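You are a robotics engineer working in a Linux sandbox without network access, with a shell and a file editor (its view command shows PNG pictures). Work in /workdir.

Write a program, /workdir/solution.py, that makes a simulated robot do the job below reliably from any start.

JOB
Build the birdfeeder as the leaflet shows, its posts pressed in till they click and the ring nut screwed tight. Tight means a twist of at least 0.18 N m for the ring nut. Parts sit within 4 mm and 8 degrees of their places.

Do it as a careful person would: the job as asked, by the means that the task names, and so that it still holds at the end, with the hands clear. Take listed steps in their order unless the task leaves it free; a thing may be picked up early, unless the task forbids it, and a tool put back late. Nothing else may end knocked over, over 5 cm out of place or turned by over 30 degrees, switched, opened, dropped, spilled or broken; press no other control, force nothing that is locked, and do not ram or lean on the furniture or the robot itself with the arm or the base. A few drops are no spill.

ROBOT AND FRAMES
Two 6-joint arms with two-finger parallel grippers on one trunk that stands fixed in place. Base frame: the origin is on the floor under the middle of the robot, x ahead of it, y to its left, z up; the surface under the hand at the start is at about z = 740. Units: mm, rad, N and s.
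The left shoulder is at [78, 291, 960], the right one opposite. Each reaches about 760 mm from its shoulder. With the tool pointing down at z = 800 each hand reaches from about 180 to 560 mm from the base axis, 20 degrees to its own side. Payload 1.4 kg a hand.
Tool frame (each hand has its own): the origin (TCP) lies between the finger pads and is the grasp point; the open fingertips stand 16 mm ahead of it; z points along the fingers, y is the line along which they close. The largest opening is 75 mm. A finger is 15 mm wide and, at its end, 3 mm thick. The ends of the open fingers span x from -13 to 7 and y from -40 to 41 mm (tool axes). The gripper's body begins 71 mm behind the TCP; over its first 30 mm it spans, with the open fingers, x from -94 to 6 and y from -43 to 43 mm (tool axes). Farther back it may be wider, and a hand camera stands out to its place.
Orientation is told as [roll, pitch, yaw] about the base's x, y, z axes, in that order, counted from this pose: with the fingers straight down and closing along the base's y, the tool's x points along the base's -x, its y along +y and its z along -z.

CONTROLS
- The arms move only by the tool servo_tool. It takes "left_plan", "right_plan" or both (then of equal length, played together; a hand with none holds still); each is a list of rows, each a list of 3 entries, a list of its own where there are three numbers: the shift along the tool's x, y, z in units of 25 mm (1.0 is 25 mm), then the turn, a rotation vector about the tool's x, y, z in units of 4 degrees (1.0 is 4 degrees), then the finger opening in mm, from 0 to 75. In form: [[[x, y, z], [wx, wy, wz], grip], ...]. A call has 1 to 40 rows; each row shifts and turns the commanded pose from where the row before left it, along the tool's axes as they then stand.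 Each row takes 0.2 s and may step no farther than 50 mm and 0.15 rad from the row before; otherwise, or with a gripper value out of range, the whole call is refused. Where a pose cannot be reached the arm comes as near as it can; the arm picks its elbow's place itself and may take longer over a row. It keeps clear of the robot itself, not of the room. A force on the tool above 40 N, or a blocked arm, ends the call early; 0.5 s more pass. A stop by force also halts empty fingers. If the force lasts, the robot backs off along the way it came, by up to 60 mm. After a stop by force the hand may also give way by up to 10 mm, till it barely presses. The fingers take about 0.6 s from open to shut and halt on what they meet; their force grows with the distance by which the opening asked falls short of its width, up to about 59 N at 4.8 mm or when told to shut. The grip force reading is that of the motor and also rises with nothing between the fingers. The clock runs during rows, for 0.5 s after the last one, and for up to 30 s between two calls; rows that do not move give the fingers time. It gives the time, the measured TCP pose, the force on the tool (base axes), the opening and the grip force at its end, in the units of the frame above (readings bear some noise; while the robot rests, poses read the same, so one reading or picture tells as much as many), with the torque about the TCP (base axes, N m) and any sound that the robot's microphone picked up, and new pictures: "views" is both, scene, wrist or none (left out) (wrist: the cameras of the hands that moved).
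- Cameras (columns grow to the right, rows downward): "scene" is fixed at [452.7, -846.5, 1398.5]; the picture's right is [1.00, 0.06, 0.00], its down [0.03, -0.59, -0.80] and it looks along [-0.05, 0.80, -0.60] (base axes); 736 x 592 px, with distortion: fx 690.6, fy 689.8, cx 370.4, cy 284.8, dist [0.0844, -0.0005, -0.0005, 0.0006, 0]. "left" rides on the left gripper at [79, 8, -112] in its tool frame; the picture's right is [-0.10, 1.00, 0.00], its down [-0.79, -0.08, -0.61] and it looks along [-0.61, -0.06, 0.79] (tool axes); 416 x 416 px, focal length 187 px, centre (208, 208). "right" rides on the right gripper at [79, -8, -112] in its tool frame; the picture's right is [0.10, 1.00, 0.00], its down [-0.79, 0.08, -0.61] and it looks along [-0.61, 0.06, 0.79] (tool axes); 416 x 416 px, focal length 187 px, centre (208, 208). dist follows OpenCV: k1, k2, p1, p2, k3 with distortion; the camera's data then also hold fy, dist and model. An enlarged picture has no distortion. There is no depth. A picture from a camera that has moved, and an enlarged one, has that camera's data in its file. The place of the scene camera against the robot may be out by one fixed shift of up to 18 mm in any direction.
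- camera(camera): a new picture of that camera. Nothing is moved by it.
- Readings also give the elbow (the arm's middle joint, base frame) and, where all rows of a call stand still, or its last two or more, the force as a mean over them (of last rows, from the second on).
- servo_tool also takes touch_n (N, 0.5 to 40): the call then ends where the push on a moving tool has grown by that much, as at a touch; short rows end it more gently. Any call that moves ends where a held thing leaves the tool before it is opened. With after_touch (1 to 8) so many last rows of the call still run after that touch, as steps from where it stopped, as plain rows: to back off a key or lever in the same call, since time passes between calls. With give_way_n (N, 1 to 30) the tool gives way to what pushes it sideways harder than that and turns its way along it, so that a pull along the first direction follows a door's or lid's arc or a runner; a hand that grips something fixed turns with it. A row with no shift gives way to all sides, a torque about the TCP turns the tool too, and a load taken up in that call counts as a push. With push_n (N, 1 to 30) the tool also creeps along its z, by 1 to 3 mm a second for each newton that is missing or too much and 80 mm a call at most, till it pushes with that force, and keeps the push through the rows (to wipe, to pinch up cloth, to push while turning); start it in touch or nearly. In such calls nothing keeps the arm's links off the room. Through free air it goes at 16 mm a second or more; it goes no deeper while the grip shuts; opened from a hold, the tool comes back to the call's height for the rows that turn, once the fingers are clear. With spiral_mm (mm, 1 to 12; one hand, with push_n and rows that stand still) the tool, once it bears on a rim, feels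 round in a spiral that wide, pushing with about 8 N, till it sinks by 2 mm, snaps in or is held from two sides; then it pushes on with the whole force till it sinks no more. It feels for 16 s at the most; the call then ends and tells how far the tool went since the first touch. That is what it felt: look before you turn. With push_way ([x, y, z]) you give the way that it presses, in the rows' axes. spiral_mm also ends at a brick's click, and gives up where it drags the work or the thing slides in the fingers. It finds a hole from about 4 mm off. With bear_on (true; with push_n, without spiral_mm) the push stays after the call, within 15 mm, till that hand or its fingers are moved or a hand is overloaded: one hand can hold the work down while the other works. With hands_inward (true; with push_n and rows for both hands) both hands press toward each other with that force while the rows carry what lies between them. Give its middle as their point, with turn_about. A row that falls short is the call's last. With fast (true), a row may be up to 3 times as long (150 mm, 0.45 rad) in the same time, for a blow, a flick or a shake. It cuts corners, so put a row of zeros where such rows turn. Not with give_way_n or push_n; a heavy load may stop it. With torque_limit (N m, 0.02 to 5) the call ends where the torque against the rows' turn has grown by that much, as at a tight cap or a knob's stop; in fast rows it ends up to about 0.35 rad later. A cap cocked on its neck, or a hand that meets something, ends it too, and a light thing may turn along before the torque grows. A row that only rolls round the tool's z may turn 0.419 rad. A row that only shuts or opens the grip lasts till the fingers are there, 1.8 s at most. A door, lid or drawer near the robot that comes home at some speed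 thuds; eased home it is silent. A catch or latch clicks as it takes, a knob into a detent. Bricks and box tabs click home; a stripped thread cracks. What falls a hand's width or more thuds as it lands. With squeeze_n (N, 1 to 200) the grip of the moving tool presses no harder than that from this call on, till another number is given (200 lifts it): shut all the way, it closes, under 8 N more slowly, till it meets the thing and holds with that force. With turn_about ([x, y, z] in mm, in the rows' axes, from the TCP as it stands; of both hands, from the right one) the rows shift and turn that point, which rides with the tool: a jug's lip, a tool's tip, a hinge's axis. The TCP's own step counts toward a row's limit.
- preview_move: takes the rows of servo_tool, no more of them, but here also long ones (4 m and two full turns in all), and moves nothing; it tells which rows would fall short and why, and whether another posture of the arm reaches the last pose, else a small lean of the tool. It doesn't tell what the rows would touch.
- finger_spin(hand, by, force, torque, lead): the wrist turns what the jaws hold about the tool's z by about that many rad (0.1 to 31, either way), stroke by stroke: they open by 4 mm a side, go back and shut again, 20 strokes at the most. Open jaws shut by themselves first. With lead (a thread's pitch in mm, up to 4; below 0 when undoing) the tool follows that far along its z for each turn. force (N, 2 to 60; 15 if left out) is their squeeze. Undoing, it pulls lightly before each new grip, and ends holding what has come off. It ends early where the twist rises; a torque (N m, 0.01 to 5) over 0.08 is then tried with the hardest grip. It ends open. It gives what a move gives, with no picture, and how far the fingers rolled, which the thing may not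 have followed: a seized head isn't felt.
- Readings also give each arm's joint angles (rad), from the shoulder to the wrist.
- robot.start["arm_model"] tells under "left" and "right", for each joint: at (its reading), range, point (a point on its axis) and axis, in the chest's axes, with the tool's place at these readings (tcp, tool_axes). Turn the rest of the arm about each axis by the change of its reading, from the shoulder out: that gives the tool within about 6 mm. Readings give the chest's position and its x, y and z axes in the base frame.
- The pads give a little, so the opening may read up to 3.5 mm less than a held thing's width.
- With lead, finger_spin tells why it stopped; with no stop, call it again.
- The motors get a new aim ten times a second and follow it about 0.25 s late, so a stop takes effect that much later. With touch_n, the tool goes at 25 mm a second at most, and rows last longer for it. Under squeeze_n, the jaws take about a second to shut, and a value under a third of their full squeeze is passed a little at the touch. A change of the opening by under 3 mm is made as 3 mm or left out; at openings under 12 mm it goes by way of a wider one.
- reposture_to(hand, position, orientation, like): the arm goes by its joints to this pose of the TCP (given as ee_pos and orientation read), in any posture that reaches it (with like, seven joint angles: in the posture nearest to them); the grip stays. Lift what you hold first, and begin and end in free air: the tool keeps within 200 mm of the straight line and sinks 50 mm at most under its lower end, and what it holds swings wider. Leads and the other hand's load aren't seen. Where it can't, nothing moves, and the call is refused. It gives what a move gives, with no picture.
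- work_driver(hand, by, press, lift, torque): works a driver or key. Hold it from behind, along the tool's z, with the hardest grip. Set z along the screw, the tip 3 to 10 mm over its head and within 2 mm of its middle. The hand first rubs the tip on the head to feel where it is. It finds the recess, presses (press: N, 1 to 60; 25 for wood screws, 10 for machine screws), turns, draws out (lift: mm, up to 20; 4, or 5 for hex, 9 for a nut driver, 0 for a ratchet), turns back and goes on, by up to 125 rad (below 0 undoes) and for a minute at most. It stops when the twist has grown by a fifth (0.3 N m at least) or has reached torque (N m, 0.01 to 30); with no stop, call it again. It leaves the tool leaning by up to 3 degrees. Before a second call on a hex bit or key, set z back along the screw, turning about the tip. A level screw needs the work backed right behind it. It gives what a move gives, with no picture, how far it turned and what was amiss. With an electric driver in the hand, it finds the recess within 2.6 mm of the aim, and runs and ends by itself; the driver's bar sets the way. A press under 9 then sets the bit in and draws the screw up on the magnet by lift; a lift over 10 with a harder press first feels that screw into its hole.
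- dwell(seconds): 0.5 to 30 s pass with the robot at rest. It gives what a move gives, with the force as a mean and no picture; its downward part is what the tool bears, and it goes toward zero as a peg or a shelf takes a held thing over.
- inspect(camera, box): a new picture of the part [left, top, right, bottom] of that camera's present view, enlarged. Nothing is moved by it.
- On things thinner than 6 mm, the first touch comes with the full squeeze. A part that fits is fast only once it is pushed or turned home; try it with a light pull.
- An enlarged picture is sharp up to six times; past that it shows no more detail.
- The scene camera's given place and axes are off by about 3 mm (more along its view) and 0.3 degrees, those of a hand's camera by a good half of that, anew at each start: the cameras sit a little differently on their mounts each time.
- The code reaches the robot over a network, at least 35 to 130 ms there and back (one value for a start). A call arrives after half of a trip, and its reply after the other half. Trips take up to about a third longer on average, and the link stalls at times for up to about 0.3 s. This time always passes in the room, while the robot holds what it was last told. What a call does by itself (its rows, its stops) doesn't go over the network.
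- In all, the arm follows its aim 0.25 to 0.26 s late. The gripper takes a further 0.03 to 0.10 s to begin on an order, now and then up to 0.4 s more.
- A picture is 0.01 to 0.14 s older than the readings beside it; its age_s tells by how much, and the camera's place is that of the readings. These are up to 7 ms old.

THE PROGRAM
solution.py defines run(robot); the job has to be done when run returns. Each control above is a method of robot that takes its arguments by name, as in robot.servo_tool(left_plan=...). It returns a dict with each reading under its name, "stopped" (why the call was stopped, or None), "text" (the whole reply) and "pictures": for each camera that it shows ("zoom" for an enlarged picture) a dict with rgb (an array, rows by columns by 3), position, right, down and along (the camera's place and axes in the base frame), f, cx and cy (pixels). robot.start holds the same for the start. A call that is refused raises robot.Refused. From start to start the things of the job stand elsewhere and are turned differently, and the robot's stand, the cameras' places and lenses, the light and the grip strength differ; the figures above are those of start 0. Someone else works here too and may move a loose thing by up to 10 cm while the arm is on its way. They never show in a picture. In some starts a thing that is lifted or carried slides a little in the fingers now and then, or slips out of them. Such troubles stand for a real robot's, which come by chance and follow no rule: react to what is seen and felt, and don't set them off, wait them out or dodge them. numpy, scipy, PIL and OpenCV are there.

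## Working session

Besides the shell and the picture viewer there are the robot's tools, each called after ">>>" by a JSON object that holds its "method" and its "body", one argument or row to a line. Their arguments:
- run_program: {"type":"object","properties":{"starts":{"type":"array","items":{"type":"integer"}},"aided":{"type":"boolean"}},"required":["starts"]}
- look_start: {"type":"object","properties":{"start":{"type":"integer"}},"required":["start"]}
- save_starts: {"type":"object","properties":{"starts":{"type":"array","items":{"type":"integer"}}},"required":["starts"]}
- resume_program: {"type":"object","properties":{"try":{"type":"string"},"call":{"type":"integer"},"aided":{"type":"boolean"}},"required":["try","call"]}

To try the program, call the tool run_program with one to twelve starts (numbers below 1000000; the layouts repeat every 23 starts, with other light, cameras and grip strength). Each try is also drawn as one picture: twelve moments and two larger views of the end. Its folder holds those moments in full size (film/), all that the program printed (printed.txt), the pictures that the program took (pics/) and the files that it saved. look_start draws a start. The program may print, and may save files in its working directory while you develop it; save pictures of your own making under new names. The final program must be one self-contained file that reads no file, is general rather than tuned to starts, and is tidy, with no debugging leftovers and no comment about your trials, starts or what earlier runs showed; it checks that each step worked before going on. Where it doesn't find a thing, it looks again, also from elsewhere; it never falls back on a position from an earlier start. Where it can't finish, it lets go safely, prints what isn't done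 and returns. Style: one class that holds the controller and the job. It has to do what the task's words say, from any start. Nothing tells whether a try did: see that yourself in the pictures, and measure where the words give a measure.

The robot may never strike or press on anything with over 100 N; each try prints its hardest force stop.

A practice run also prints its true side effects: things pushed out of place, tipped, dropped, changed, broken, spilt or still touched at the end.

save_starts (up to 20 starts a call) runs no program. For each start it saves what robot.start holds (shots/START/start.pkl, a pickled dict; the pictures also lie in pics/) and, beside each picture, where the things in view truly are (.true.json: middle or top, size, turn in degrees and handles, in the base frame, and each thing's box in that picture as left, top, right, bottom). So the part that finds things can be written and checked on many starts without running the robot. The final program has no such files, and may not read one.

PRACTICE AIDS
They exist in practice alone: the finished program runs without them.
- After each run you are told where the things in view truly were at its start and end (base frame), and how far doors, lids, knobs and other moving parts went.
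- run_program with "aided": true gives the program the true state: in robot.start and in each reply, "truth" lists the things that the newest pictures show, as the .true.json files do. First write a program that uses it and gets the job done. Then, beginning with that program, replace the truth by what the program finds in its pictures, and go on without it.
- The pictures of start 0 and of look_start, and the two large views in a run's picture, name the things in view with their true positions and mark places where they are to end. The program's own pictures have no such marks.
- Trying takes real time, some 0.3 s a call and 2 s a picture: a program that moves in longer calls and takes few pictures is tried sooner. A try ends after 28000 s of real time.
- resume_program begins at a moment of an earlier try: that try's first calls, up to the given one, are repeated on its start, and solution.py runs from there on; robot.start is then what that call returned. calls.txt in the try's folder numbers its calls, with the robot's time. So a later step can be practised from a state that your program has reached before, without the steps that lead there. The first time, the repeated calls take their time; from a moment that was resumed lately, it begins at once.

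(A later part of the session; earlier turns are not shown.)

```bash
cd /workdir; cat src/b_models.py
```

```text
# ---------------------------------------------------------------- shapes

SIGNS = (-1, 1)
CORNERS = list(product(SIGNS, SIGNS))


def line(start, end, count, radius=0.0, core=0.0):
    """Samples of a sharp edge or, given a radius, of a bar that is rounded about a square core."""
    start, end = np.array(start, float), np.array(end, float)
    return [('edges', (*point, *unit(end - start), radius, core))
            for point in np.linspace(start, end, count + 2)[1:-1]]


def circle(x, y, z, r, count):
    return [('edges', (x + r * cos(a), y + r * sin(a), z, -sin(a), cos(a), 0, 0, 0))
            for a in np.arange(count) * 2 * pi / count]


def square(x, y, z, half, count):
    return sum((line((x - half, y + k * half, z), (x + half, y + k * half, z), count)
                + line((x + k * half, y - half, z), (x + k * half, y + half, z), count)
                for k in SIGNS), [])


def risers(x, y, foot, top, half_x, half_y, count):
    return sum((line((x + i * half_x, y + j * half_y, foot), (x + i * half_x, y + j * half_y, top), count)
                for i, j in CORNERS), [])


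def block(x, y, foot, top, half_x, half_y):
    return [('blocks', (x, y, (foot + top) / 2, half_x, half_y, (top - foot) / 2))]


def lathe(x, y, foot, top, foot_r, top_r, count=0):
    """A solid of revolution, with so many samples on each side of its outline."""
    slope = (top_r - foot_r) / (top - foot)
    return [('lathes', (x, y, foot, top, foot_r, slope))] + [
        ('flanks', (x, y, z, foot_r + slope * (z - foot), slope, k))
        for z in np.linspace(foot, top, count + 2)[1:-1] for k in SIGNS]


def shape_of(*pieces):
    """Collects edges for fitting pictures and solids for hiding and for collisions."""
    rows = sum(pieces, [])
    shape = Record(**{name: np.array([row for kind, row in rows if kind == name], float).reshape(-1, width)
                      for name, width in (('edges', 8), ('flanks', 6), ('blocks', 6), ('lathes', 6))})
    bounds = [(b[:3], b[3:]) for b in shape.blocks]
    for x, y, foot, top, r, slope in shape.lathes:
        r = max(r, r + slope * (top - foot))
        bounds.append((np.array([x, y, (foot + top) / 2]), np.array([r, r, (top - foot) / 2])))
    shape.low = np.min([middle - half for middle, half in bounds], 0)
    shape.high = np.max([middle + half for middle, half in bounds], 0)
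    shape.middle = (shape.low + shape.high) / 2
    return shape


def joined(shape, *others):
    """One shape made of this one and of others, given as (shape, pose), that stand square on it."""
    pieces = []
    for part, where in ((shape, np.eye(4)),) + others:
        turn = where[:3, :3]
        pieces += [('edges', (*carry(where, e[:3]), *turn @ e[3:6], *e[6:])) for e in part.edges]
        pieces += [('flanks', (*carry(where, f[:3]), *f[3:])) for f in part.flanks]
        pieces += [('blocks', (*carry(where, b[:3]), *np.abs(turn) @ b[3:])) for b in part.blocks]
        pieces += [('lathes', (*carry(where, c[:3]), c[3] + where[2, 3], *c[4:])) for c in part.lathes]
    return shape_of(pieces)


def hulls(shape):
    """Corner points of each of the shape's solids."""
    angles = np.arange(12) * pi / 6
    return [b[:3] + b[3:] * list(product(SIGNS, repeat=3)) for b in shape.blocks] + [
        np.vstack([np.c_[x + radius * cos(angles), y + radius * sin(angles), np.full(12, z)]
                   for z, radius in ((foot, r), (top, r + slope * (top - foot)))])
        for x, y, foot, top, r, slope in shape.lathes]


def balls_of(shape):
    """Balls that cover the shape, for when it is carried."""
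    pitch = np.clip(np.prod(np.sort(shape.high - shape.low)[1:]) ** 0.5 / 7, 9, 24)
    counts = np.ceil((shape.high - shape.low) / pitch).astype(int)
    cell = (shape.high - shape.low) / counts
    points = shape.low + cell * (np.indices(counts).reshape(3, -1).T + 0.5)
    points = points[distance(shape, points) < 0.45 * pitch]
    return np.c_[points, np.full(len(points), 0.6 * cell.max())]


def distance(shape, points):
    """Signed distance from points in the shape's frame to its solids."""
    def outside(parts):
        return norm(np.maximum(parts, 0), axis=-1) + np.minimum(parts.max(-1), 0)

    p = points[:, None]
    x, y, foot, top, r, slope = shape.lathes.T
    wall = (np.hypot(p[..., 0] - x, p[..., 1] - y) - r
            - slope * (np.clip(p[..., 2], foot, top) - foot)) / np.hypot(1, slope)
    ends = np.maximum(foot - p[..., 2], p[..., 2] - top)
    return np.c_[outside(np.abs(p - shape.blocks[:, :3]) - shape.blocks[:, 3:]),
                 outside(np.stack([wall, ends], -1))].min(1)


FLOOR, RIM, SOCKET_TOP, RING_TOP, ROD_TOP = 8.5, 24.0, 21.9, 16.1, 222.0
POST_SHOULDER, POST_TOP, PANE_TOP = 125.7, 136.0, 108.0


def base_shape():
    pieces = [square(0, 0, RIM, 115, 36), square(0, 0, RIM, 99, 30), square(0, 0, 0.8, 115, 12),
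              risers(0, 0, 0, RIM, 115, 115, 4), block(0, 0, 0, FLOOR, 115, 115),
              lathe(0, 0, FLOOR, ROD_TOP, 2.95, 2.95, 30)]
    for k in SIGNS:
        pieces += [block(107 * k, 0, 0, RIM, 8, 115), block(0, 107 * k, 0, RIM, 115, 8),
                   circle(79 * k, -79, RING_TOP, 21.4, 24), circle(79 * k, -79, RING_TOP, 18.4, 24),
                   circle(79 * k, -79, FLOOR, 21.4, 12), lathe(79 * k, -79, FLOOR, RING_TOP, 21.4, 21.4)]
    for i, j in CORNERS:
        x, y = 45 * i, 45 * j
        pieces += [square(x, y, SOCKET_TOP, 13.4, 7), square(x, y, SOCKET_TOP, 9.4, 5),
                   square(x, y, FLOOR, 13.4, 4), risers(x, y, FLOOR, SOCKET_TOP, 13.4, 13.4, 3),
                   block(x, y, 0, SOCKET_TOP, 13.4, 13.4),
                   circle(35 * i, 107 * j, RIM, 3.3, 8), circle(107 * j, 35 * i, RIM, 3.3, 8)]
    return shape_of(*pieces)


def post_shape(half=8.9, groove=2.16):
    pieces = [risers(0, 0, 1, POST_SHOULDER, half, half, 24), square(0, 0, 0, half, 5),
              risers(0, 0, 15, POST_SHOULDER, groove, half, 14),
              risers(0, 0, 15, POST_SHOULDER, half, groove, 14), block(0, 0, 0, POST_SHOULDER, half, half),
              lathe(0, 0, POST_SHOULDER, POST_TOP, 5, 5, 3), circle(0, 0, POST_TOP, 4.5, 16)]
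    for i, j in CORNERS:
        corner = (i * half, j * half, POST_SHOULDER)
        pieces += [line((i * groove, j * half, POST_SHOULDER), corner, 3),
                   line((i * half, j * groove, POST_SHOULDER), corner, 3)]
    return shape_of(*pieces)


def pane_shape(half=39.5, thick=1.45):
    return shape_of(block(0, 0, 0, PANE_TOP, half, thick), risers(0, 0, 0, PANE_TOP, half, thick, 22),
                    *(line((-half, k * thick, z), (half, k * thick, z), 18)
                      for k in SIGNS for z in (0, PANE_TOP)))


def perch_shape(half=52, thick=6, edge=4.5, bar=37, leg=3.0):
    core, end = thick - edge, half - thick
    pieces = [block(0, 0, bar - thick, bar + thick, end, core), block(0, 0, bar - core, bar + core, end, thick),
              block(0, 0, bar - 4.3, bar + 4.3, half - 2, 4.3), line((-end, 0, bar), (end, 0, bar), 30, edge, core)]
    for k in SIGNS:
        pieces += [lathe(35 * k, 0, 0, bar - thick, leg, leg, 9), circle(35 * k, 0, 0, leg, 10),
                   line((k * end, -core, bar), (k * end, core, bar), 3, edge, core),
                   line((k * end, 0, bar - core), (k * end, 0, bar + core), 3, edge, core)]
    return shape_of(*pieces)


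def frame_shape(outer=59, inner=30.1, top=12):
    middle, half = (outer + inner) / 2, (outer - inner) / 2
    return shape_of(risers(0, 0, 0, top, outer, outer, 3),
                    *(square(0, 0, z, outer, 24) + square(0, 0, z, inner, 12) for z in (0.3, top)),
                    *(block(k * middle, 0, 0, top, half, outer) + block(0, k * middle, 0, top, outer, half)
                      for k in SIGNS),
                    *(circle(45 * i, 45 * j, top, 5.5, 14) for i, j in CORNERS))


def roof_shape(half=85, brim=3, eaves=8, knob=14.5, neck=46, top=66):
    steps = [(z, half + (knob - half) * (z - eaves) / (neck - eaves)) for z in (eaves, 20, 33)]
    return shape_of(square(0, 0, brim, half, 30), square(0, 0, eaves, half, 30),
                    *(block(0, 0, brim, z, a, a) for z, a in steps), lathe(0, 0, eaves, neck, half, knob),
                    lathe(0, 0, neck, top, knob, knob, 8), circle(0, 0, top, knob, 30),
                    circle(0, 0, top, 3.5, 16), circle(0, 0, neck, knob, 12))


def cup_shape(foot=16.1, rim=20, inner=17.9, top=25.9):
    return shape_of(circle(0, 0, top, rim, 40), circle(0, 0, top, inner, 30), circle(0, 0, 0, foot, 30),
                    lathe(0, 0, 0, top, foot, rim, 8))


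def nut_shape(barrel=8.7, length=13.8, eye=27.8, ring=11.3, wire=3.1):
    pieces = [lathe(0, 0, 0, length, barrel, barrel, 9), lathe(0, 0, length, length + 3, barrel, barrel - 3, 1),
              circle(0, 0, 0, barrel, 28), circle(0, 0, length, barrel, 12), circle(0, 0, 0, 3, 10)]
    for a in np.arange(32) * pi / 16:
        x, z = ring * cos(a), eye + ring * sin(a)
        pieces += [[('edges', (x, 0, z, -sin(a), 0, cos(a), wire, 0))]]
    for a in np.arange(12) * pi / 6:
        z = eye + ring * sin(a)
        pieces += [block(ring * cos(a), 0, z - 2, z + 2, 2, wire - 0.5)]
    return shape_of(*pieces)


def rack_shape(near=-233, far=26, half=135, top=18):
    corners = [(near, -half), (far, -half), (far, half), (near, half)]
    return shape_of(block((near + far) / 2, 0, 0, top, (far - near) / 2, half),
                    *(circle(x, y, top, 3.3, 6) for x in (-211, -161) for y in (-105, -35, 35, 105)),
                    *(line((*corners[k - 1], z), (*corners[k], z), 30) for k in range(4) for z in (0.5, top)))


def fingers_shape(opening):
    pieces = [block(-44, 0, -86, -62, 50, 46)]
    for k in SIGNS:
        tip, heel, root, crest, knee, top = ((x, k * (opening / 2 + y), z) for x, y, z in (
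            (5.7, 0.2, 14.6), (-7.3, 0.2, 14.6), (-44.4, 2, -28.1),
            (5.7, 2.9, 13.6), (5.6, 7.6, -12.1), (5.6, 23.7, -50.1)))
        pieces += [line(tip, heel, 6), line(heel, root, 20), line(crest, knee, 14), line(knee, top, 20),
                   line(tip, (*crest[:2], tip[2]), 3)]
    return shape_of(*pieces)


SHAPES = {
    'base': base_shape(), 'rack': rack_shape(), 'post': post_shape(), 'pane': pane_shape(),
    'perch': perch_shape(), 'frame': frame_shape(), 'roof': roof_shape(), 'nut': nut_shape(), 'cup': cup_shape(),
    'cone': shape_of(circle(0, 0, 0, 30, 40), circle(0, 0, 2.85, 30, 40), circle(0, 0, 42, 9, 24),
                     circle(0, 0, 42, 3.66, 16), lathe(0, 0, 0, 2.85, 30, 30),
                     lathe(0, 0, 2.85, 26, 30, 9, 10), lathe(0, 0, 26, 42, 9, 9, 8)),
    'washer': shape_of(circle(0, 0, 5, 13, 40), circle(0, 0, 0, 13, 40), circle(0, 0, 5, 3.54, 20),
                       lathe(0, 0, 0, 5, 13, 13, 2)),
}
CHEST = shape_of(block(10, 0, 850, 920, 115, 400), block(0, 0, 0, 850, 70, 70))
UNSEEN = {'base': shape_of(block(560, 0, TABLE, TABLE + ROD_TOP, 280, 280)),
          'rack': shape_of(block(550, 0, TABLE, TABLE + POST_TOP, 300, 700))}
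RACK_PLACES = {'post': [shift(0, y, 4) for y in (105, 35, -35, -105)],
               'pane': [shift(x, y, 4) @ about(2, pi / 2) for x in (-109, -57) for y in (62, -62)]}



FULL_RACK = joined(SHAPES['rack'], *((SHAPES[kind], place) for kind in RACK_PLACES for place in RACK_PLACES[kind]))

COUNTS = {'base': 1, 'rack': 1, 'roof': 1, 'frame': 1, 'cone': 1, 'cup': 2, 'perch': 4, 'washer': 1, 'nut': 1}
SOLIDS = {kind: hulls(shape) for kind, shape in SHAPES.items()}
SOLIDS['perch'] = SOLIDS['perch'][:3]
SOLIDS['rack'] = hulls(FULL_RACK)[1:]


def yaws(span, pitch):
    return about(2, radians(np.arange(0, span, pitch)))


def attitudes(kind):
    """The ways in which a loose thing may rest on the table, each with the turns that differ."""
    if kind == 'nut':
        rests = [shift(z=z) @ about(0, lean) @ about(2, roll) @ shift(z=-18) for z, lean, roll
                 in ((8.7, pi / 2, -0.5), (8.7, pi / 2, 0), (8.7, pi / 2, 0.5), (12.4, 1.36, pi / 2))]
        return [yaws(360, 15) @ rest for rest in rests] + [yaws(180, 30)]
    if kind == 'perch':
        return [yaws(180, 10)] + [yaws(180, 10) @ shift(z=6) @ about(0, 1.49 * k) @ shift(z=-37) for k in SIGNS]
    if kind == 'rack':
        return [about(2, radians(np.arange(-30, 31, 6)))]
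    return [yaws(90, 9) if kind in ('base', 'roof', 'frame') else yaws(1, 1)]


def within_reach(point):
    return 150 < point[0] < 800 and abs(point[1]) < 650
```

```bash
cd /workdir; cat src/c_vision.py
```

```text
# ---------------------------------------------------------------- pictures

PICTURE = 416
NEAR, FAR = (6, 4, 3, 2, 2, 1.5), (12, 8, 6, 4, 3, 2, 2, 1.5)


def gradients(image):
    smooth = cv2.GaussianBlur(image.astype(np.float32), (0, 0), 0.8)
    return dict(dx=cv2.Scharr(smooth, -1, 1, 0) / 32, dy=cv2.Scharr(smooth, -1, 0, 1) / 32)


def view_of(picture, camera, balls):
    """A picture with its gradients, the camera's pose, and the hand's balls that may hide things."""
    return Record(rgb=picture['rgb'], f=picture['f'], centre=np.array([picture['cx'], picture['cy']]) - 0.5,
                  camera=camera, balls=balls[(balls[:, :3] - camera[:3, 3]) @ camera[:3, 2] > balls[:, 3] + 15],
                  **gradients(picture['rgb']))


def shadowless(view):
    """The view with gradients of hue alone."""
    return Record(**{**vars(view), **gradients(60 * np.diff(np.log(view.rgb + 12.0)))})


def pixels(view, points):
    local = carry(inv(view.camera), points)
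    return local[..., :2] / np.maximum(local[..., 2:], 1e-3) * view.f + view.centre


def at_height(view, spots, height):
    rays = np.c_[(np.atleast_2d(spots) - view.centre) / view.f, np.ones(np.size(spots) // 2)] @ view.camera[:3, :3].T
    return view.camera[:3, 3] + rays * (height - view.camera[2, 3]) / np.minimum(rays[:, 2:], -1e-3)


def outline(shape, eye):
    """Points and directions of the shape's edges and contours, as seen from eye."""
    points, along, radius, core = np.split(shape.edges, (3, 6, 7), axis=1)
    out = unit(np.cross(along, points - eye))
    out = radius * out + core * np.sign(out.round(3))
    bars = radius[:, 0] > 0
    x, y, z, r, slope, side = shape.flanks.T
    ratio = (r + slope * (eye[2] - z)) / np.maximum(np.hypot(eye[0] - x, eye[1] - y), 1e-6)
    angle = np.arctan2(eye[1] - y, eye[0] - x) + side * np.arccos(np.clip(ratio, -1, 1))
    rim = np.c_[x + r * cos(angle), y + r * sin(angle), z]
    up = unit(np.c_[slope * cos(angle), slope * sin(angle), np.ones(len(z))]) * (np.abs(ratio) < 1)[:, None]
    return np.vstack([points + out, (points - out)[bars], rim]), np.vstack([along, along[bars], up])


def hidden(shape, eye, points, grow=-0.15):
    """Which points the shape's solids hide from eye."""
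    rays = points - eye
    rays[np.abs(rays) < 1e-9] = 1e-9
    middle, half = shape.blocks[:, None, :3], shape.blocks[:, None, 3:] + grow
    a, b = (middle - half - eye) / rays, (middle + half - eye) / rays
    enter, leave = np.minimum(a, b).max(2), np.maximum(a, b).min(2)
    out = ((enter < leave) & (enter < 1) & (leave > 0)).any(0)
    for x, y, foot, top, r, slope in shape.lathes:
        a, b = (foot - grow - eye[2]) / rays[:, 2], (top + grow - eye[2]) / rays[:, 2]
        enter, leave = np.maximum(np.minimum(a, b), 0), np.minimum(np.maximum(a, b), 1)
        off, r, growth = eye[:2] - (x, y), r + grow + slope * (eye[2] - foot), slope * rays[:, 2]
        a, b = (rays[:, :2] ** 2).sum(1) - growth ** 2, rays[:, :2] @ off - r * growth
        t = np.array([enter, leave, np.clip(-b / np.where(np.abs(a) < 1e-9, 1e-9, a), enter, leave)])
        out |= (enter < leave) & (((a * t + 2 * b) * t).min(0) + off @ off < r * r)
    return out


def in_sight(view, points, obstacles):
    eye = view.camera[:3, 3]
    spots = pixels(view, points)
    seen = (spots > 3).all(1) & (spots < np.array(view.rgb.shape[1::-1]) - 4).all(1)
    seen &= (points - eye) @ view.camera[:3, 2] > 20
    rays, centres = unit(points - eye), view.balls[:, :3] - eye
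    reach = np.minimum(rays @ centres.T, norm(points - eye, axis=1)[:, None])
    seen &= ((centres ** 2).sum(1) - reach * (2 * rays @ centres.T - reach) > (view.balls[:, 3] + 0.7) ** 2).all(1)
    for shape, where in obstacles:
        back = inv(where)
        seen[seen] = ~hidden(shape, carry(back, eye), carry(back, points[seen]), 0.3)
    return seen


def samples(view, shape, where, obstacles=()):
    """The shape's visible edge points: in its own frame, in the picture, and their normals there."""
    eye = carry(inv(where), view.camera[:3, 3])
    points, along = outline(shape, eye)
    seen = ~hidden(shape, eye, points) & (norm(np.cross(along, unit(points - eye)), axis=1) > 0.2)
    seen[seen] = in_sight(view, carry(where, points[seen]), obstacles)
    points, along = points[seen], along[seen]
    spots = pixels(view, carry(where, points))
    along = unit(pixels(view, carry(where, points + 0.1 * along)) - spots)
    return points, spots, along[:, ::-1] * (-1, 1)


def edge_strength(view, spots, normals, taps=(0,)):
    """The colour gradient across edges, at several spots for each normal."""
    maps = [(spots + tap * normals[:, None, ::-1] * (1, -1)).astype(np.float32) for tap in taps]
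    dx, dy = (sum(cv2.remap(d, m, None, cv2.INTER_LINEAR) for m in maps) for d in (view.dx, view.dy))
    nx, ny = normals.T.astype(np.float32)[:, :, None, None]
    return np.maximum(norm(dx * nx + dy * ny, axis=2) - norm(dx * ny - dy * nx, axis=2), 0) / len(taps)


def nearest_edges(view, spots, normals, reach):
    """How far along its normal each spot has an edge, and a weight for it."""
    steps = np.arange(-reach - 1, reach + 1.01, 0.5)
    g = edge_strength(view, spots[:, None] + steps[:, None] * normals[:, None], normals, (-1.5, 0, 1.5))
    middle = g[:, 2:-2]
    peak = (middle >= g[:, 1:-3]) & (middle > g[:, 3:-1]) & (middle >= g[:, :-4]) & (middle >= g[:, 4:])
    score = peak * middle / (middle + 8) * np.exp(-(steps[2:-2] / reach) ** 2)
    k, rows = score.argmax(1) + 2, np.arange(len(spots))
    a, b, c = g[rows, k - 2], g[rows, k], g[rows, k + 2]
    offset = steps[k] + np.clip(0.5 * (a - c) / np.minimum(a - 2 * b + c, -1e-6), -0.5, 0.5)
    return offset, (score.max(1) > 0) * b * b / (b * b + 16)


def best_slide(view, spots, normals, reach):
    """The shift in the picture that lays the spots on edges best, and how well."""
    pick = np.linspace(0, len(spots) - 1, min(len(spots), 150)).astype(int)
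    steps = np.linspace(-reach, reach, 2 * int(min(reach / 1.5, 20)) + 1)
    grid = np.stack(np.meshgrid(steps, steps), -1).reshape(-1, 2)
    g = edge_strength(view, spots[pick, None] + grid, normals[pick])
    score = (g / (g + 6)).mean(0) * np.exp(-0.15 * (grid ** 2).sum(1) / reach ** 2)
    return grid[score.argmax()], score.max()


def fit(views, shape, start, spread, obstacles=(), search=0, anchor=None, reaches=NEAR):
    """Fits the shape's pose to the edges in the views.

    spread is how far its anchor point is expected to lie from start: mm along and degrees about
    the outer axes. The result's quality is the share of the edge points in view that were found.
    """
    anchor = shape.middle if anchor is None else anchor
    prior = np.diag(np.r_[spread[:3], radians(spread[3:])] ** -2.0)
    where, first = start, carry(start, anchor)
    for reach in reaches:
        found = []
        for view in views:
            points, spots, normals = samples(view, shape, where, obstacles)
            if len(points) > 5:
                spots = spots + (best_slide(view, spots, normals, search)[0] if search else 0)
                offset, weight = nearest_edges(view, spots, normals, reach)
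                found.append((view, points, spots + offset[:, None] * normals, normals, weight))
        if not found:
            return Record(pose=start, quality=0.0, count=0, information=prior)
        for scale in (0.6 * reach + search, 0.45 * reach, 0.3 * reach, 0.3 * reach):
            pivot = carry(where, anchor)
            information, good = prior.copy(), []
            pull = -prior @ np.r_[pivot - first, turn_of(where @ inv(start))]
            for view, points, targets, normals, weight in found:
                world = carry(where, points)
                local = carry(inv(view.camera), world)
                flat = local[:, :2] / local[:, 2:]
                miss = ((targets - flat * view.f - view.centre) * normals).sum(1)
                slope = np.c_[normals, -(normals * flat).sum(1)] * view.f / local[:, 2:] @ view.camera[:3, :3].T
                slope = np.c_[slope, np.cross(world - pivot, slope)]
                trust = weight / (1 + (miss / scale) ** 2) ** 2
                information += slope.T @ (slope * trust[:, None])
                pull += slope.T @ (trust * miss)
                good += list((np.abs(miss) < 1.2) & (weight > 0.2))
            where = nudged(where, np.linalg.solve(information, pull), pivot)
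        search = 0
    return Record(pose=where, quality=np.mean(good), count=sum(good), information=information)


CALIBRATION_SPREAD = np.r_[[12] * 3, [0.7] * 2, 0.8, 1, 1, [2.5] * 3, 0.1, 0.15, 0.5, [0.4] * 3, radians([0.2] * 3)]


def level(where):
    return shift(*where[:2, 3], TABLE) @ about(2, yaw_of(where))


def calibration(side, mount, sightings):
    """The arm model and camera mount that explain the sightings, and each sighting's miss in mm.

    A sighting holds the joint readings, the pose of a landmark on the table as the camera saw it
    there, the landmark's number, and how many mm it may be out.
    """
    reads, seen, marks, spreads = (np.array(column) for column in zip(*sightings))
    marks = np.unique(marks, return_inverse=True)[1]
    as_read = links(arm_model(side), reads)[3]
    first = (as_read @ mount @ seen)[np.unique(marks, return_index=True)[1]]

    def unpacked(values):
        return arm_model(side, values), nudged(mount, values[14:20], np.zeros(3))

    def misses(values):
        model, camera = unpacked(values)
        x, y, yaw = values[20:].reshape(-1, 3)[marks].T
        tools, where = links(model, reads)[3], shift(x, y, TABLE) @ about(2, yaw)
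        error = where @ inv(tools @ camera @ seen)
        middle = (tools[..., 3] + where[..., 3])[..., None] / 2
        return np.c_[(error @ middle - middle)[:, :3, 0], turn_of(error) * 200], (tools - as_read)[:, :3, 3].mean(0)

    def costs(values):
        miss, drift = misses(values)
        return np.r_[(miss / spreads[:, None]).ravel(), drift / 4, values[:20] / CALIBRATION_SPREAD]

    start = np.r_[np.zeros(20), np.ravel([(*where[:2, 3], yaw_of(where)) for where in first])]
    values = least_squares(costs, start, method='lm').x
    return *unpacked(values), np.abs(misses(values)[0]).max(1)


def tints(view):
    """Per pixel: the logarithms of red over green, green over blue, and green; and whether the table may show."""
    size = len(view.rgb)
    x, y, _ = at_height(view, np.indices((size, size))[::-1].reshape(2, -1).T, TABLE).T.reshape(3, size, size)
    free = np.ones((size, size), np.uint8)
    depth = (view.balls[:, :3] - view.camera[:3, 3]) @ view.camera[:3, 2]
    for spot, radius, far in zip(pixels(view, view.balls[:, :3]), view.balls[:, 3], depth):
        cv2.circle(free, tuple(int(c) for c in spot), int(1.15 * (radius + 3) * view.f / far), 0, -1)
    red, green, blue = np.moveaxis(np.log(cv2.GaussianBlur(view.rgb.astype(np.float32), (0, 0), 0.7) + 6), 2, 0)
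    return np.dstack([red - green, green - blue, green]), (free > 0) & (x > 100) & (x < 950) & (np.abs(y) < 750)


def table_tint(view):
    tint, free = tints(view)
    table = tint[free]
    table = table[table[:, 2] >= np.median(table[:, 2])]
    return np.median(table[table[:, 1] <= np.percentile(table[:, 1], 70), :2], axis=0)


def colours(view, table):
    """Masks of the parts' colours, judged against the table's tint, and of where the table may show."""
    tint, free = tints(view)
    a, b, green = np.moveaxis(tint - (*table, 0), 2, 0)
    width = int(60 * view.f / max(view.camera[2, 3] - TABLE, 100)) | 1
    shade = green - cv2.morphologyEx(green, cv2.MORPH_CLOSE, np.ones((width, width), np.uint8))
    verdant, wood = a < -0.15, (a > 0.18) & (a < 0.55) & (b > 0.05) & (b < 0.55)
    amber = (a > 0.2) & (a < 0.7) & (b > 0.3)
    masks = dict(base=wood | verdant | amber, frame=wood, post=wood, pane=amber, rack=wood | amber, roof=verdant,
                 perch=verdant, cup=binary_fill_holes(a > 0.48),
                 cone=(b > 0.45) & (a > 0) & (a < 0.33) & (b > 2.5 * a),
                 nut=(a > -0.08) & (a < 0.45) & (b > 1.2 * a) & (b - 0.3 * shade > 0.22) & (b > 0.03),
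                 washer=(shade < -0.5) & (np.abs(a) < 0.15) & (b < 0.06))
    return {kind: mask & free for kind, mask in masks.items()}, free


def silhouette(view, solids, where, border):
    """The outline of the solids filled in, with a margin round it, and its corner in the picture."""
    polygons = [pixels(view, carry(where, corners)).clip(-400, 800) for corners in solids]
    every = np.vstack(polygons)
    corner = np.floor(every.min(0)).astype(int) - border
    canvas = np.zeros((np.ceil(every.max(0)).astype(int) + border + 1 - corner)[::-1], np.uint8)
    for polygon in polygons:
        cv2.fillConvexPoly(canvas, cv2.convexHull(np.round((polygon - corner) * 8).astype(np.int32)), 1, 8, 3)
    return canvas, corner


def likeness(view, mask, free, solids, where, reach):
    """Slides the solids' silhouette over the mask. Returns the best score and the pose there."""
    inside, corner = silhouette(view, solids, where, 6)
    around = cv2.dilate(inside, np.ones((11, 11), np.uint8)) - cv2.dilate(inside, np.ones((3, 3), np.uint8))
    size = (inside.shape[1] + 2 * reach, inside.shape[0] + 2 * reach)
    cut = np.array([[1, 0, reach - corner[0]], [0, 1, reach - corner[1]]], float)
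    mask, free = (cv2.warpAffine(image, cut, size) for image in (mask, free))
    inside, around = (np.float32(image / max(image.sum(), 1)) for image in (inside, around))
    score = (cv2.matchTemplate(mask, 1.3 * inside - around, cv2.TM_CCORR)
             - 0.3 * cv2.matchTemplate(free, inside, cv2.TM_CCORR))
    _, best, _, spot = cv2.minMaxLoc(score)
    middle = carry(where, np.vstack(solids).mean(0))
    return best, shift(*(at_height(view, pixels(view, middle) + spot - reach, middle[2])[0] - middle)) @ where


def guesses(view, mask, free, solids, attitudes):
    """For each patch of the mask, the poses on the table that would explain it, the best first."""
    corners = np.vstack(solids)
    size = np.ptp(corners, axis=0).max()
    count, _, stats, centres = cv2.connectedComponentsWithStats(
        cv2.morphologyEx(mask.astype(np.uint8), cv2.MORPH_CLOSE, np.ones((3, 3), np.uint8)))
    out = []
    for (_, _, width, height, area), centre in zip(stats[1:], centres[1:]):
        scale = view.f / ((at_height(view, centre, TABLE)[0] - view.camera[:3, 3]) @ view.camera[:3, 2])
        if area < 12 or not 0.5 < max(width, height) / (size * scale) < 5:
            continue
        shrink = min(1.0, 48 / (size * scale))
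        small = Record(camera=view.camera, f=view.f * shrink, centre=(view.centre + 0.5) * shrink - 0.5)
        images = [cv2.resize(np.float32(image), None, fx=shrink, fy=shrink, interpolation=cv2.INTER_AREA)
                  for image in (mask, free)]
        options = []
        for family in attitudes:
            tries = []
            for attitude in family:
                middle = carry(attitude, corners.mean(0)) + (0, 0, TABLE)
                where = shift(*(at_height(view, centre, middle[2])[0] - middle)) @ shift(z=TABLE) @ attitude
                for reach in (int(max(width, height) * shrink / 2) + 4, 5, 2):
                    score, where = likeness(small, *images, solids, where, reach)
                tries.append(Record(score=score, pose=where))
            options.append(max(tries, key=lambda option: option.score))
        out.append(sorted(options, key=lambda option: -option.score))
    return sorted(out, key=lambda options: -options[0].score)
```

```bash
cd /workdir; cat src/d_plan.py src/f_job.py
```

```text
# ---------------------------------------------------------------- planning

HOVER = 50
PAD = np.array(list(product(np.linspace(-6, 7, 14), np.linspace(-6, 16, 23))))
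ROUND = radians(np.arange(0, 360, 15))
TILTS = radians([-25, -12, 0, 12, 24, 35, 45, 55, 65, 78, 90])


def pinch(point, headings, width, depth, cost=0.0, lean=0.0):
    """Ways to close the fingers on a point of a part, along lines with these headings."""
    return [Record(point=np.array(point, float), width=width, depth=depth, cost=cost,
                   across=np.array([cos(a) * cos(lean), sin(a) * cos(lean), sin(lean)])) for a in headings]


def kind_of(pinches, turns, squeeze, entry=0.0, drop=0.0):
    """How a part is held; the turns that leave it alike; how high above its seat it meets its
    guide, and how far it may slide down that guide by itself."""
    return Record(pinches=sum(pinches, []), turns=about(2, np.array(turns)), squeeze=squeeze,
                  entry=entry, drop=drop)


QUARTERS, HALVES, ACROSS = ROUND[::6], ROUND[::12], ROUND[6::12]
SEAT = Record(cone=FLOOR, post=FLOOR, pane=FLOOR + 15, cup=FLOOR, perch=FLOOR, frame=FLOOR + POST_SHOULDER,
              roof=FLOOR + POST_SHOULDER + 12, washer=FLOOR + POST_SHOULDER + 78,
              nut=FLOOR + POST_SHOULDER + 83)
KINDS = {
    'cone': kind_of([pinch((0, 0, 34.5), ROUND, 18, 7)], ROUND, 200, ROD_TOP - SEAT.cone, 130),
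    'post': kind_of([pinch((0, 0, 112), QUARTERS, 18, 13), pinch((0, 0, 131.3), ROUND, 10, 4.6, 3)],
                    QUARTERS, 200, SOCKET_TOP - SEAT.post),
    'pane': kind_of([pinch((x, 0, 96), ACROSS, 3, 12, abs(x) / 20) for x in (-28, -14, 0, 14, 28)],
                    HALVES, 200, FLOOR + POST_TOP - SEAT.pane, 50),
    'cup': kind_of([pinch((18.6 * cos(a), 18.6 * sin(a), 20.5), [a], 2, 5, 0, -0.124) + pinch(
        (18.6 * cos(a), 18.6 * sin(a), 20.5), [a + pi], 2, 5, 0, 0.124) for a in ROUND], ROUND, 200, RING_TOP - SEAT.cup),
    'perch': kind_of([pinch((x, 0, 37), ACROSS, 12, 8, abs(x) / 20) for x in (-40, -20, 0, 20, 40)],
                     HALVES, 200, RIM - SEAT.perch),
    'frame': kind_of([pinch((44.5 * cos(a) - x * sin(a), 44.5 * sin(a) + x * cos(a), 6), HALVES + a, 29, 5,
                            abs(x) / 10) for a in QUARTERS for x in (-14, 0, 14)],
                     QUARTERS, 200, ROD_TOP - SEAT.frame),
    'roof': kind_of([pinch((0, 0, 56.5), ROUND, 29, 9)], QUARTERS, 200, ROD_TOP - SEAT.roof),
    'washer': kind_of([pinch((0, 0, 2.5), ROUND, 26, 2.5)], ROUND, 200, ROD_TOP - SEAT.washer),
}


def seats(kind):
    """Where the parts of a kind belong, in the base's frame."""
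    places = {'post': [about(2, a) @ shift(45, 45) for a in QUARTERS],
              'pane': [about(2, a) @ shift(0, 45) for a in QUARTERS],
              'perch': [about(2, a) @ shift(0, 107) for a in QUARTERS],
              'cup': [shift(79 * k, -79) for k in SIGNS]}.get(kind, [np.eye(4)])
    return [place @ shift(z=getattr(SEAT, kind)) for place in places]


def grips_on(kind, where, floor):
    """Tool poses for taking a part that lies at where, with the fingertips kept above the floor."""
    tools, widths, costs = [], [], []
    for way in KINDS[kind].pinches:
        point, across = carry(where, way.point), where[:3, :3] @ way.across
        if abs(across[2]) > 0.65:
            continue
        depth = min(way.depth, point[2] - floor - 0.8)
        level = about(2, np.arctan2(-across[0], across[1])) @ about(0, np.arcsin(across[2]))
        frames = about(1, pi - TILTS)
        ahead, up = (frames[:, k, (0, 2)] @ PAD.T for k in (0, 2))
        lowest = up.min(1)
        touching = up <= lowest[:, None] + depth + way.depth
        middle = (ahead * touching).sum(1) / touching.sum(1)
        tools += list(shift(*point) @ level @ shift(-middle, 0, -lowest - depth) @ frames)
        widths += [way.width] * len(TILTS)
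        costs += list(way.cost + np.abs(TILTS - 0.15) * 2)
    return np.array(tools).reshape(-1, 4, 4), np.array(widths), np.array(costs)


def clearance(balls, obstacles, enough=30.0):
    """For each set of balls, how near it comes to the table or to a (shape, pose) obstacle."""
    points, radii = balls[..., :3].reshape(-1, 3), balls[..., 3].ravel()
    room = np.minimum(points[:, 2] - radii - TABLE + np.where(radii < 5, 10, 0), enough)
    for shape, where in obstacles:
        reach = np.abs(where[:3, :3]) @ (shape.high - shape.low) / 2 + enough
        near = np.arange(len(points))
        for axis, middle in zip((1, 0, 2), carry(where, shape.middle)[[1, 0, 2]]):
            near = near[np.abs(points[near, axis] - middle) < reach[axis] + radii[near]]
        if len(near):
            room[near] = np.minimum(room[near], distance(shape, carry(inv(where), points[near])) - radii[near])
    return room.reshape(balls.shape[:-1]).min(-1)


def merit(model, tools, openings, obstacles, enough=7.0):
    """How well the arm can stand at tool poses: up to enough, and -inf where it can't."""
    rows = np.c_[tools.reshape(-1, 16), np.broadcast_to(openings, tools.shape[:-2]).ravel()]
    joints = joints_for(model, tools.reshape(-1, 4, 4))
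    spare, out = leeway(joints), np.full(len(rows), -np.inf)
    usable = np.flatnonzero(spare > 0.09)
    _, first, same = np.unique(np.round(rows[usable] @ np.sqrt(np.arange(2, 19)), 5),
                               return_index=True, return_inverse=True)
    first = usable[first]
    for opening in np.unique(rows[first, 16]):
        chosen = first[rows[first, 16] == opening]
        for part in np.array_split(chosen, len(chosen) // 300 + 1):
            out[part] = clearance(arm_balls(model, joints[part], hand_balls(model.side, opening)), obstacles, enough)
    out[usable] = out[first][same]
    out = np.where(out > 1, out - 16 * np.maximum(0.3 - spare, 0), -np.inf)
    return out.reshape(tools.shape[:-2])


def pick_options(model, kind, where, floor, obstacles, lift):
    """Grips (the tool in the part's frame) that the arm can reach and lift, with their merits."""
    tools, widths, costs = grips_on(kind, where, floor)
    openings = np.minimum(widths + 12, 75)
    value = merit(model, tools, openings, obstacles + [(SHAPES[kind], where)], 4) + 3
    for height in np.linspace(0, lift, 4):
        good = np.isfinite(value)
        value[good] = np.minimum(value[good], merit(model, shift(z=height) @ tools[good], openings[good], obstacles))
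    good = np.isfinite(value)
    return inv(where) @ tools[good], widths[good], (value - costs)[good]


def place_options(model, grips, widths, goals, obstacles, hover, drop):
    """For each grip and goal, the merit of coming down from hover, and the height to let go at."""
    tools = goals[None] @ grips[:, None]
    openings = np.broadcast_to(widths[:, None] + 7.0, tools.shape[:2])
    value = np.full(tools.shape[:2], np.inf)
    best, release = -value, np.zeros_like(value)
    heights = np.linspace(hover, 0, int(hover // 14) + 2)
    for height in heights:
        good = value > -np.inf
        value[good] = np.minimum(value[good], merit(model, shift(z=height) @ tools[good], openings[good], obstacles))
        if height <= drop:
            better = value - height / 10 > best
            best[better], release[better] = value[better] - height / 10, height
    return best, release


def route(model, start, goal, tool_balls, obstacles, random):
    """Corner points of a way through the joints' space that keeps clear of things, or None."""
    def room(joints):
        return clearance(arm_balls(model, joints, tool_balls), obstacles, 16)

    ends = np.array([start, goal])
    at_ends = room(ends)

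    def clear(joints):
        away = norm((joints[:, None] - ends) * LEVERS, axis=2)
        return room(joints) >= np.minimum((at_ends - 1 + 0.12 * away).min(1), 15)

    def passable(a, b):
        return clear(np.linspace(a, b, int(norm((b - a) * LEVERS) / 9) + 2)).all()

    if passable(start, goal):
        return ends
    tools = links(model, ends)[3]
    nodes = [ends] + [joints_for(model, away) for step in (25, 60, 110, 170)
                      for away in (shift(z=step) @ tools, tools @ shift(z=-step))]
    for spread in (60, 100, 150):
        between = start + np.outer(random.uniform(-0.2, 1.2, 120).clip(0, 1), goal - start)
        nodes.append(between + random.normal(size=(120, 6)) * spread / np.maximum(LEVERS, 300) - (0, 0.2, 0.1, 0, 0, 0))
        points = np.vstack(nodes)[2:].clip(LOW + 0.09, HIGH - 0.09)
        points = np.vstack([ends, points[clear(points)]])
        cost = norm((points[:, None] - points) * LEVERS, axis=2) + 20
        proven = set()
        for _ in range(250):
            before = dijkstra(cost, indices=1, return_predecessors=True)[1]
            way = [0]
            while way[-1] > 1 or way == [0]:
                way.append(before[way[-1]])
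            if way[-1] < 0:
                break
            for edge in zip(way, way[1:]):
                if edge not in proven and not passable(*points[list(edge)]):
                    cost[edge] = cost[edge[::-1]] = 0
                    break
                proven.add(edge)
            else:
                return points[way]
    return None



    # ------------------------------------------------------------ measuring parts

    def measure(self, arm, thing):
        """Finds anew, from close by, where a standing thing is. Returns whether it is still about there."""
        view = self.look_at(arm, thing.kind, [thing.pose], 10)
        tilt = 10 if thing.kind == 'nut' else 2
        found = fit([shadowless(view) if thing.kind == 'nut' else view], SHAPES[thing.kind], thing.pose,
                    (8, 8, 3, tilt, tilt, 6), self.standing(thing), 10 * view.f / norm(
                        view.camera[:3, 3] - thing.pose[:3, 3]), reaches=FAR)
        if found.quality > 0.55 and found.count > 25:
            self.move(thing, found.pose)
        return found.quality > 0.55 and found.count > 25

    def measure_load(self, arm):
        """Finds how the load sits in the fingers."""
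        thing, tool = arm.load, self.tool(arm)
        view = self.look_at(arm, thing.kind, [tool @ inv(thing.grip)], 4)
        view.camera, view.balls = arm.mount, placed_balls(inv(tool), view.balls)
        found = fit([view], SHAPES[thing.kind], inv(thing.grip), (2, 1, 2, 1.5, 4, 1.5),
                    [(shape, inv(tool) @ where) for shape, where in self.standing()], 8,
                    anchor=thing.grip[:3, 3], reaches=FAR)
        if found.quality > 0.5 and found.count > 20:
            thing.grip = inv(found.pose)
        return found.quality > 0.5 and found.count > 20

    def measure_base(self, arm, point, radius):
        """Finds the base anew from what lies within the radius of a point of it."""
        base = self.base
        view = self.look(arm, carry(base.pose, point + radius * np.array(list(product(SIGNS, SIGNS, (-0.3, 0.3))))))
        parts = [thing for thing in self.things if thing.holder is base]
        load = [(SHAPES[arm.load.kind], self.tool(arm) @ inv(arm.load.grip))] if arm.load else []
        found = fit([view], SHAPES['base'], base.pose, (8, 8, 3, 0.5, 0.5, 3), self.standing(base) + load, 20,
                    anchor=point, reaches=FAR)
        if found.quality > 0.55 and found.count > 40:
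            self.move(base, found.pose)
        return found.quality > 0.55 and found.count > 40

    # ------------------------------------------------------------ taking and placing

    def plan(self, things, places):
        """The best way to take one of the things and put it in one of the places on the base."""
        best = Record(value=-np.inf)
        for thing, arm in product(things, self.arms):
            kind = KINDS[thing.kind]
            obstacles = self.obstacles(None, thing)
            grips, widths, taking = pick_options(arm.model, thing.kind, thing.pose, TABLE, obstacles, HOVER)
            if not len(grips):
                continue
            goals = (np.array(places)[:, None] @ kind.turns).reshape(-1, 4, 4)
            placing, release = place_options(arm.model, grips, widths, self.base.pose @ goals, obstacles,
                                             kind.entry + 25, kind.drop)
            value = taking[:, None] + placing
            i, j = np.unravel_index(value.argmax(), value.shape)
            if value[i, j] > best.value:
                best = Record(value=value[i, j], thing=thing, arm=arm, grip=grips[i], width=widths[i],
                              place=goals[j], release=release[i, j])
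        if best.value == -np.inf:
            raise RuntimeError('no hand can bring the %s to its place' % things[0].kind)
        return best

    def take(self, plan):
        arm, thing = plan.arm, plan.thing
        self.park(self.other(arm))
        arm.opening = min(plan.width + 12, 75)
        self.travel(arm, shift(z=HOVER) @ thing.pose @ plan.grip)
        if not self.measure(arm, thing):
            self.refind(thing.holder or thing, arm)
            raise RuntimeError('the %s was not where it had been' % thing.kind)
        tool = thing.pose @ plan.grip
        self.reach(arm, shift(z=25) @ tool)
        self.reach(arm, shift(z=5) @ tool, 8)
        self.settle(arm, tool, np.zeros(3), 1.0)
        self.set_fingers(arm, 0, KINDS[thing.kind].squeeze)
        self.play(arm, [arm.aim] * 2)
        held = self.tool(arm)
        grip = inv(thing.pose) @ held
        thing.grip = plan.grip @ shift(*(inv(plan.grip) @ grip)[:3, 3] * (1, 0, 1))
        arm.load, thing.holder = thing, None
        self.glide(arm, shift(z=18) @ arm.aim, 6)
        self.reach(arm, shift(z=HOVER) @ held)
        if not plan.width - 4.5 < self.width(arm) < plan.width + 2 or not self.measure_load(arm):
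            raise RuntimeError('the %s was not gripped well' % thing.kind)

    def goal(self, plan, height):
        """The tool's pose with the load so high above its place."""
        return self.base.pose @ shift(z=height) @ plan.place @ plan.thing.grip

    def offset(self, plan):
        """Where the load's foot is, from its place, in the base's axes."""
        foot = inv(self.base.pose) @ self.tool(plan.arm) @ inv(plan.thing.grip)
        return (foot - plan.place)[:3, 3]

    def line_up(self, plan):
        arm, thing = plan.arm, plan.thing
        entry = KINDS[thing.kind].entry
        mouth = carry(plan.place, (0, 0, entry))
        self.travel(arm, self.goal(plan, entry + 25))
        if not self.measure_base(arm, mouth * (1, 1, 0), 90):
            raise RuntimeError('the base was not where it had been')
        self.reach(arm, self.goal(plan, entry + 7), 8)
        for _ in range(3):
            self.measure_load(arm)
            self.measure_base(arm, mouth * (1, 1, 0), 50)
            if norm(self.offset(plan)[:2]) < 0.6:
                break
            self.settle(arm, self.goal(plan, entry + 4), inv(thing.grip)[:3, 3], 0.5)
```

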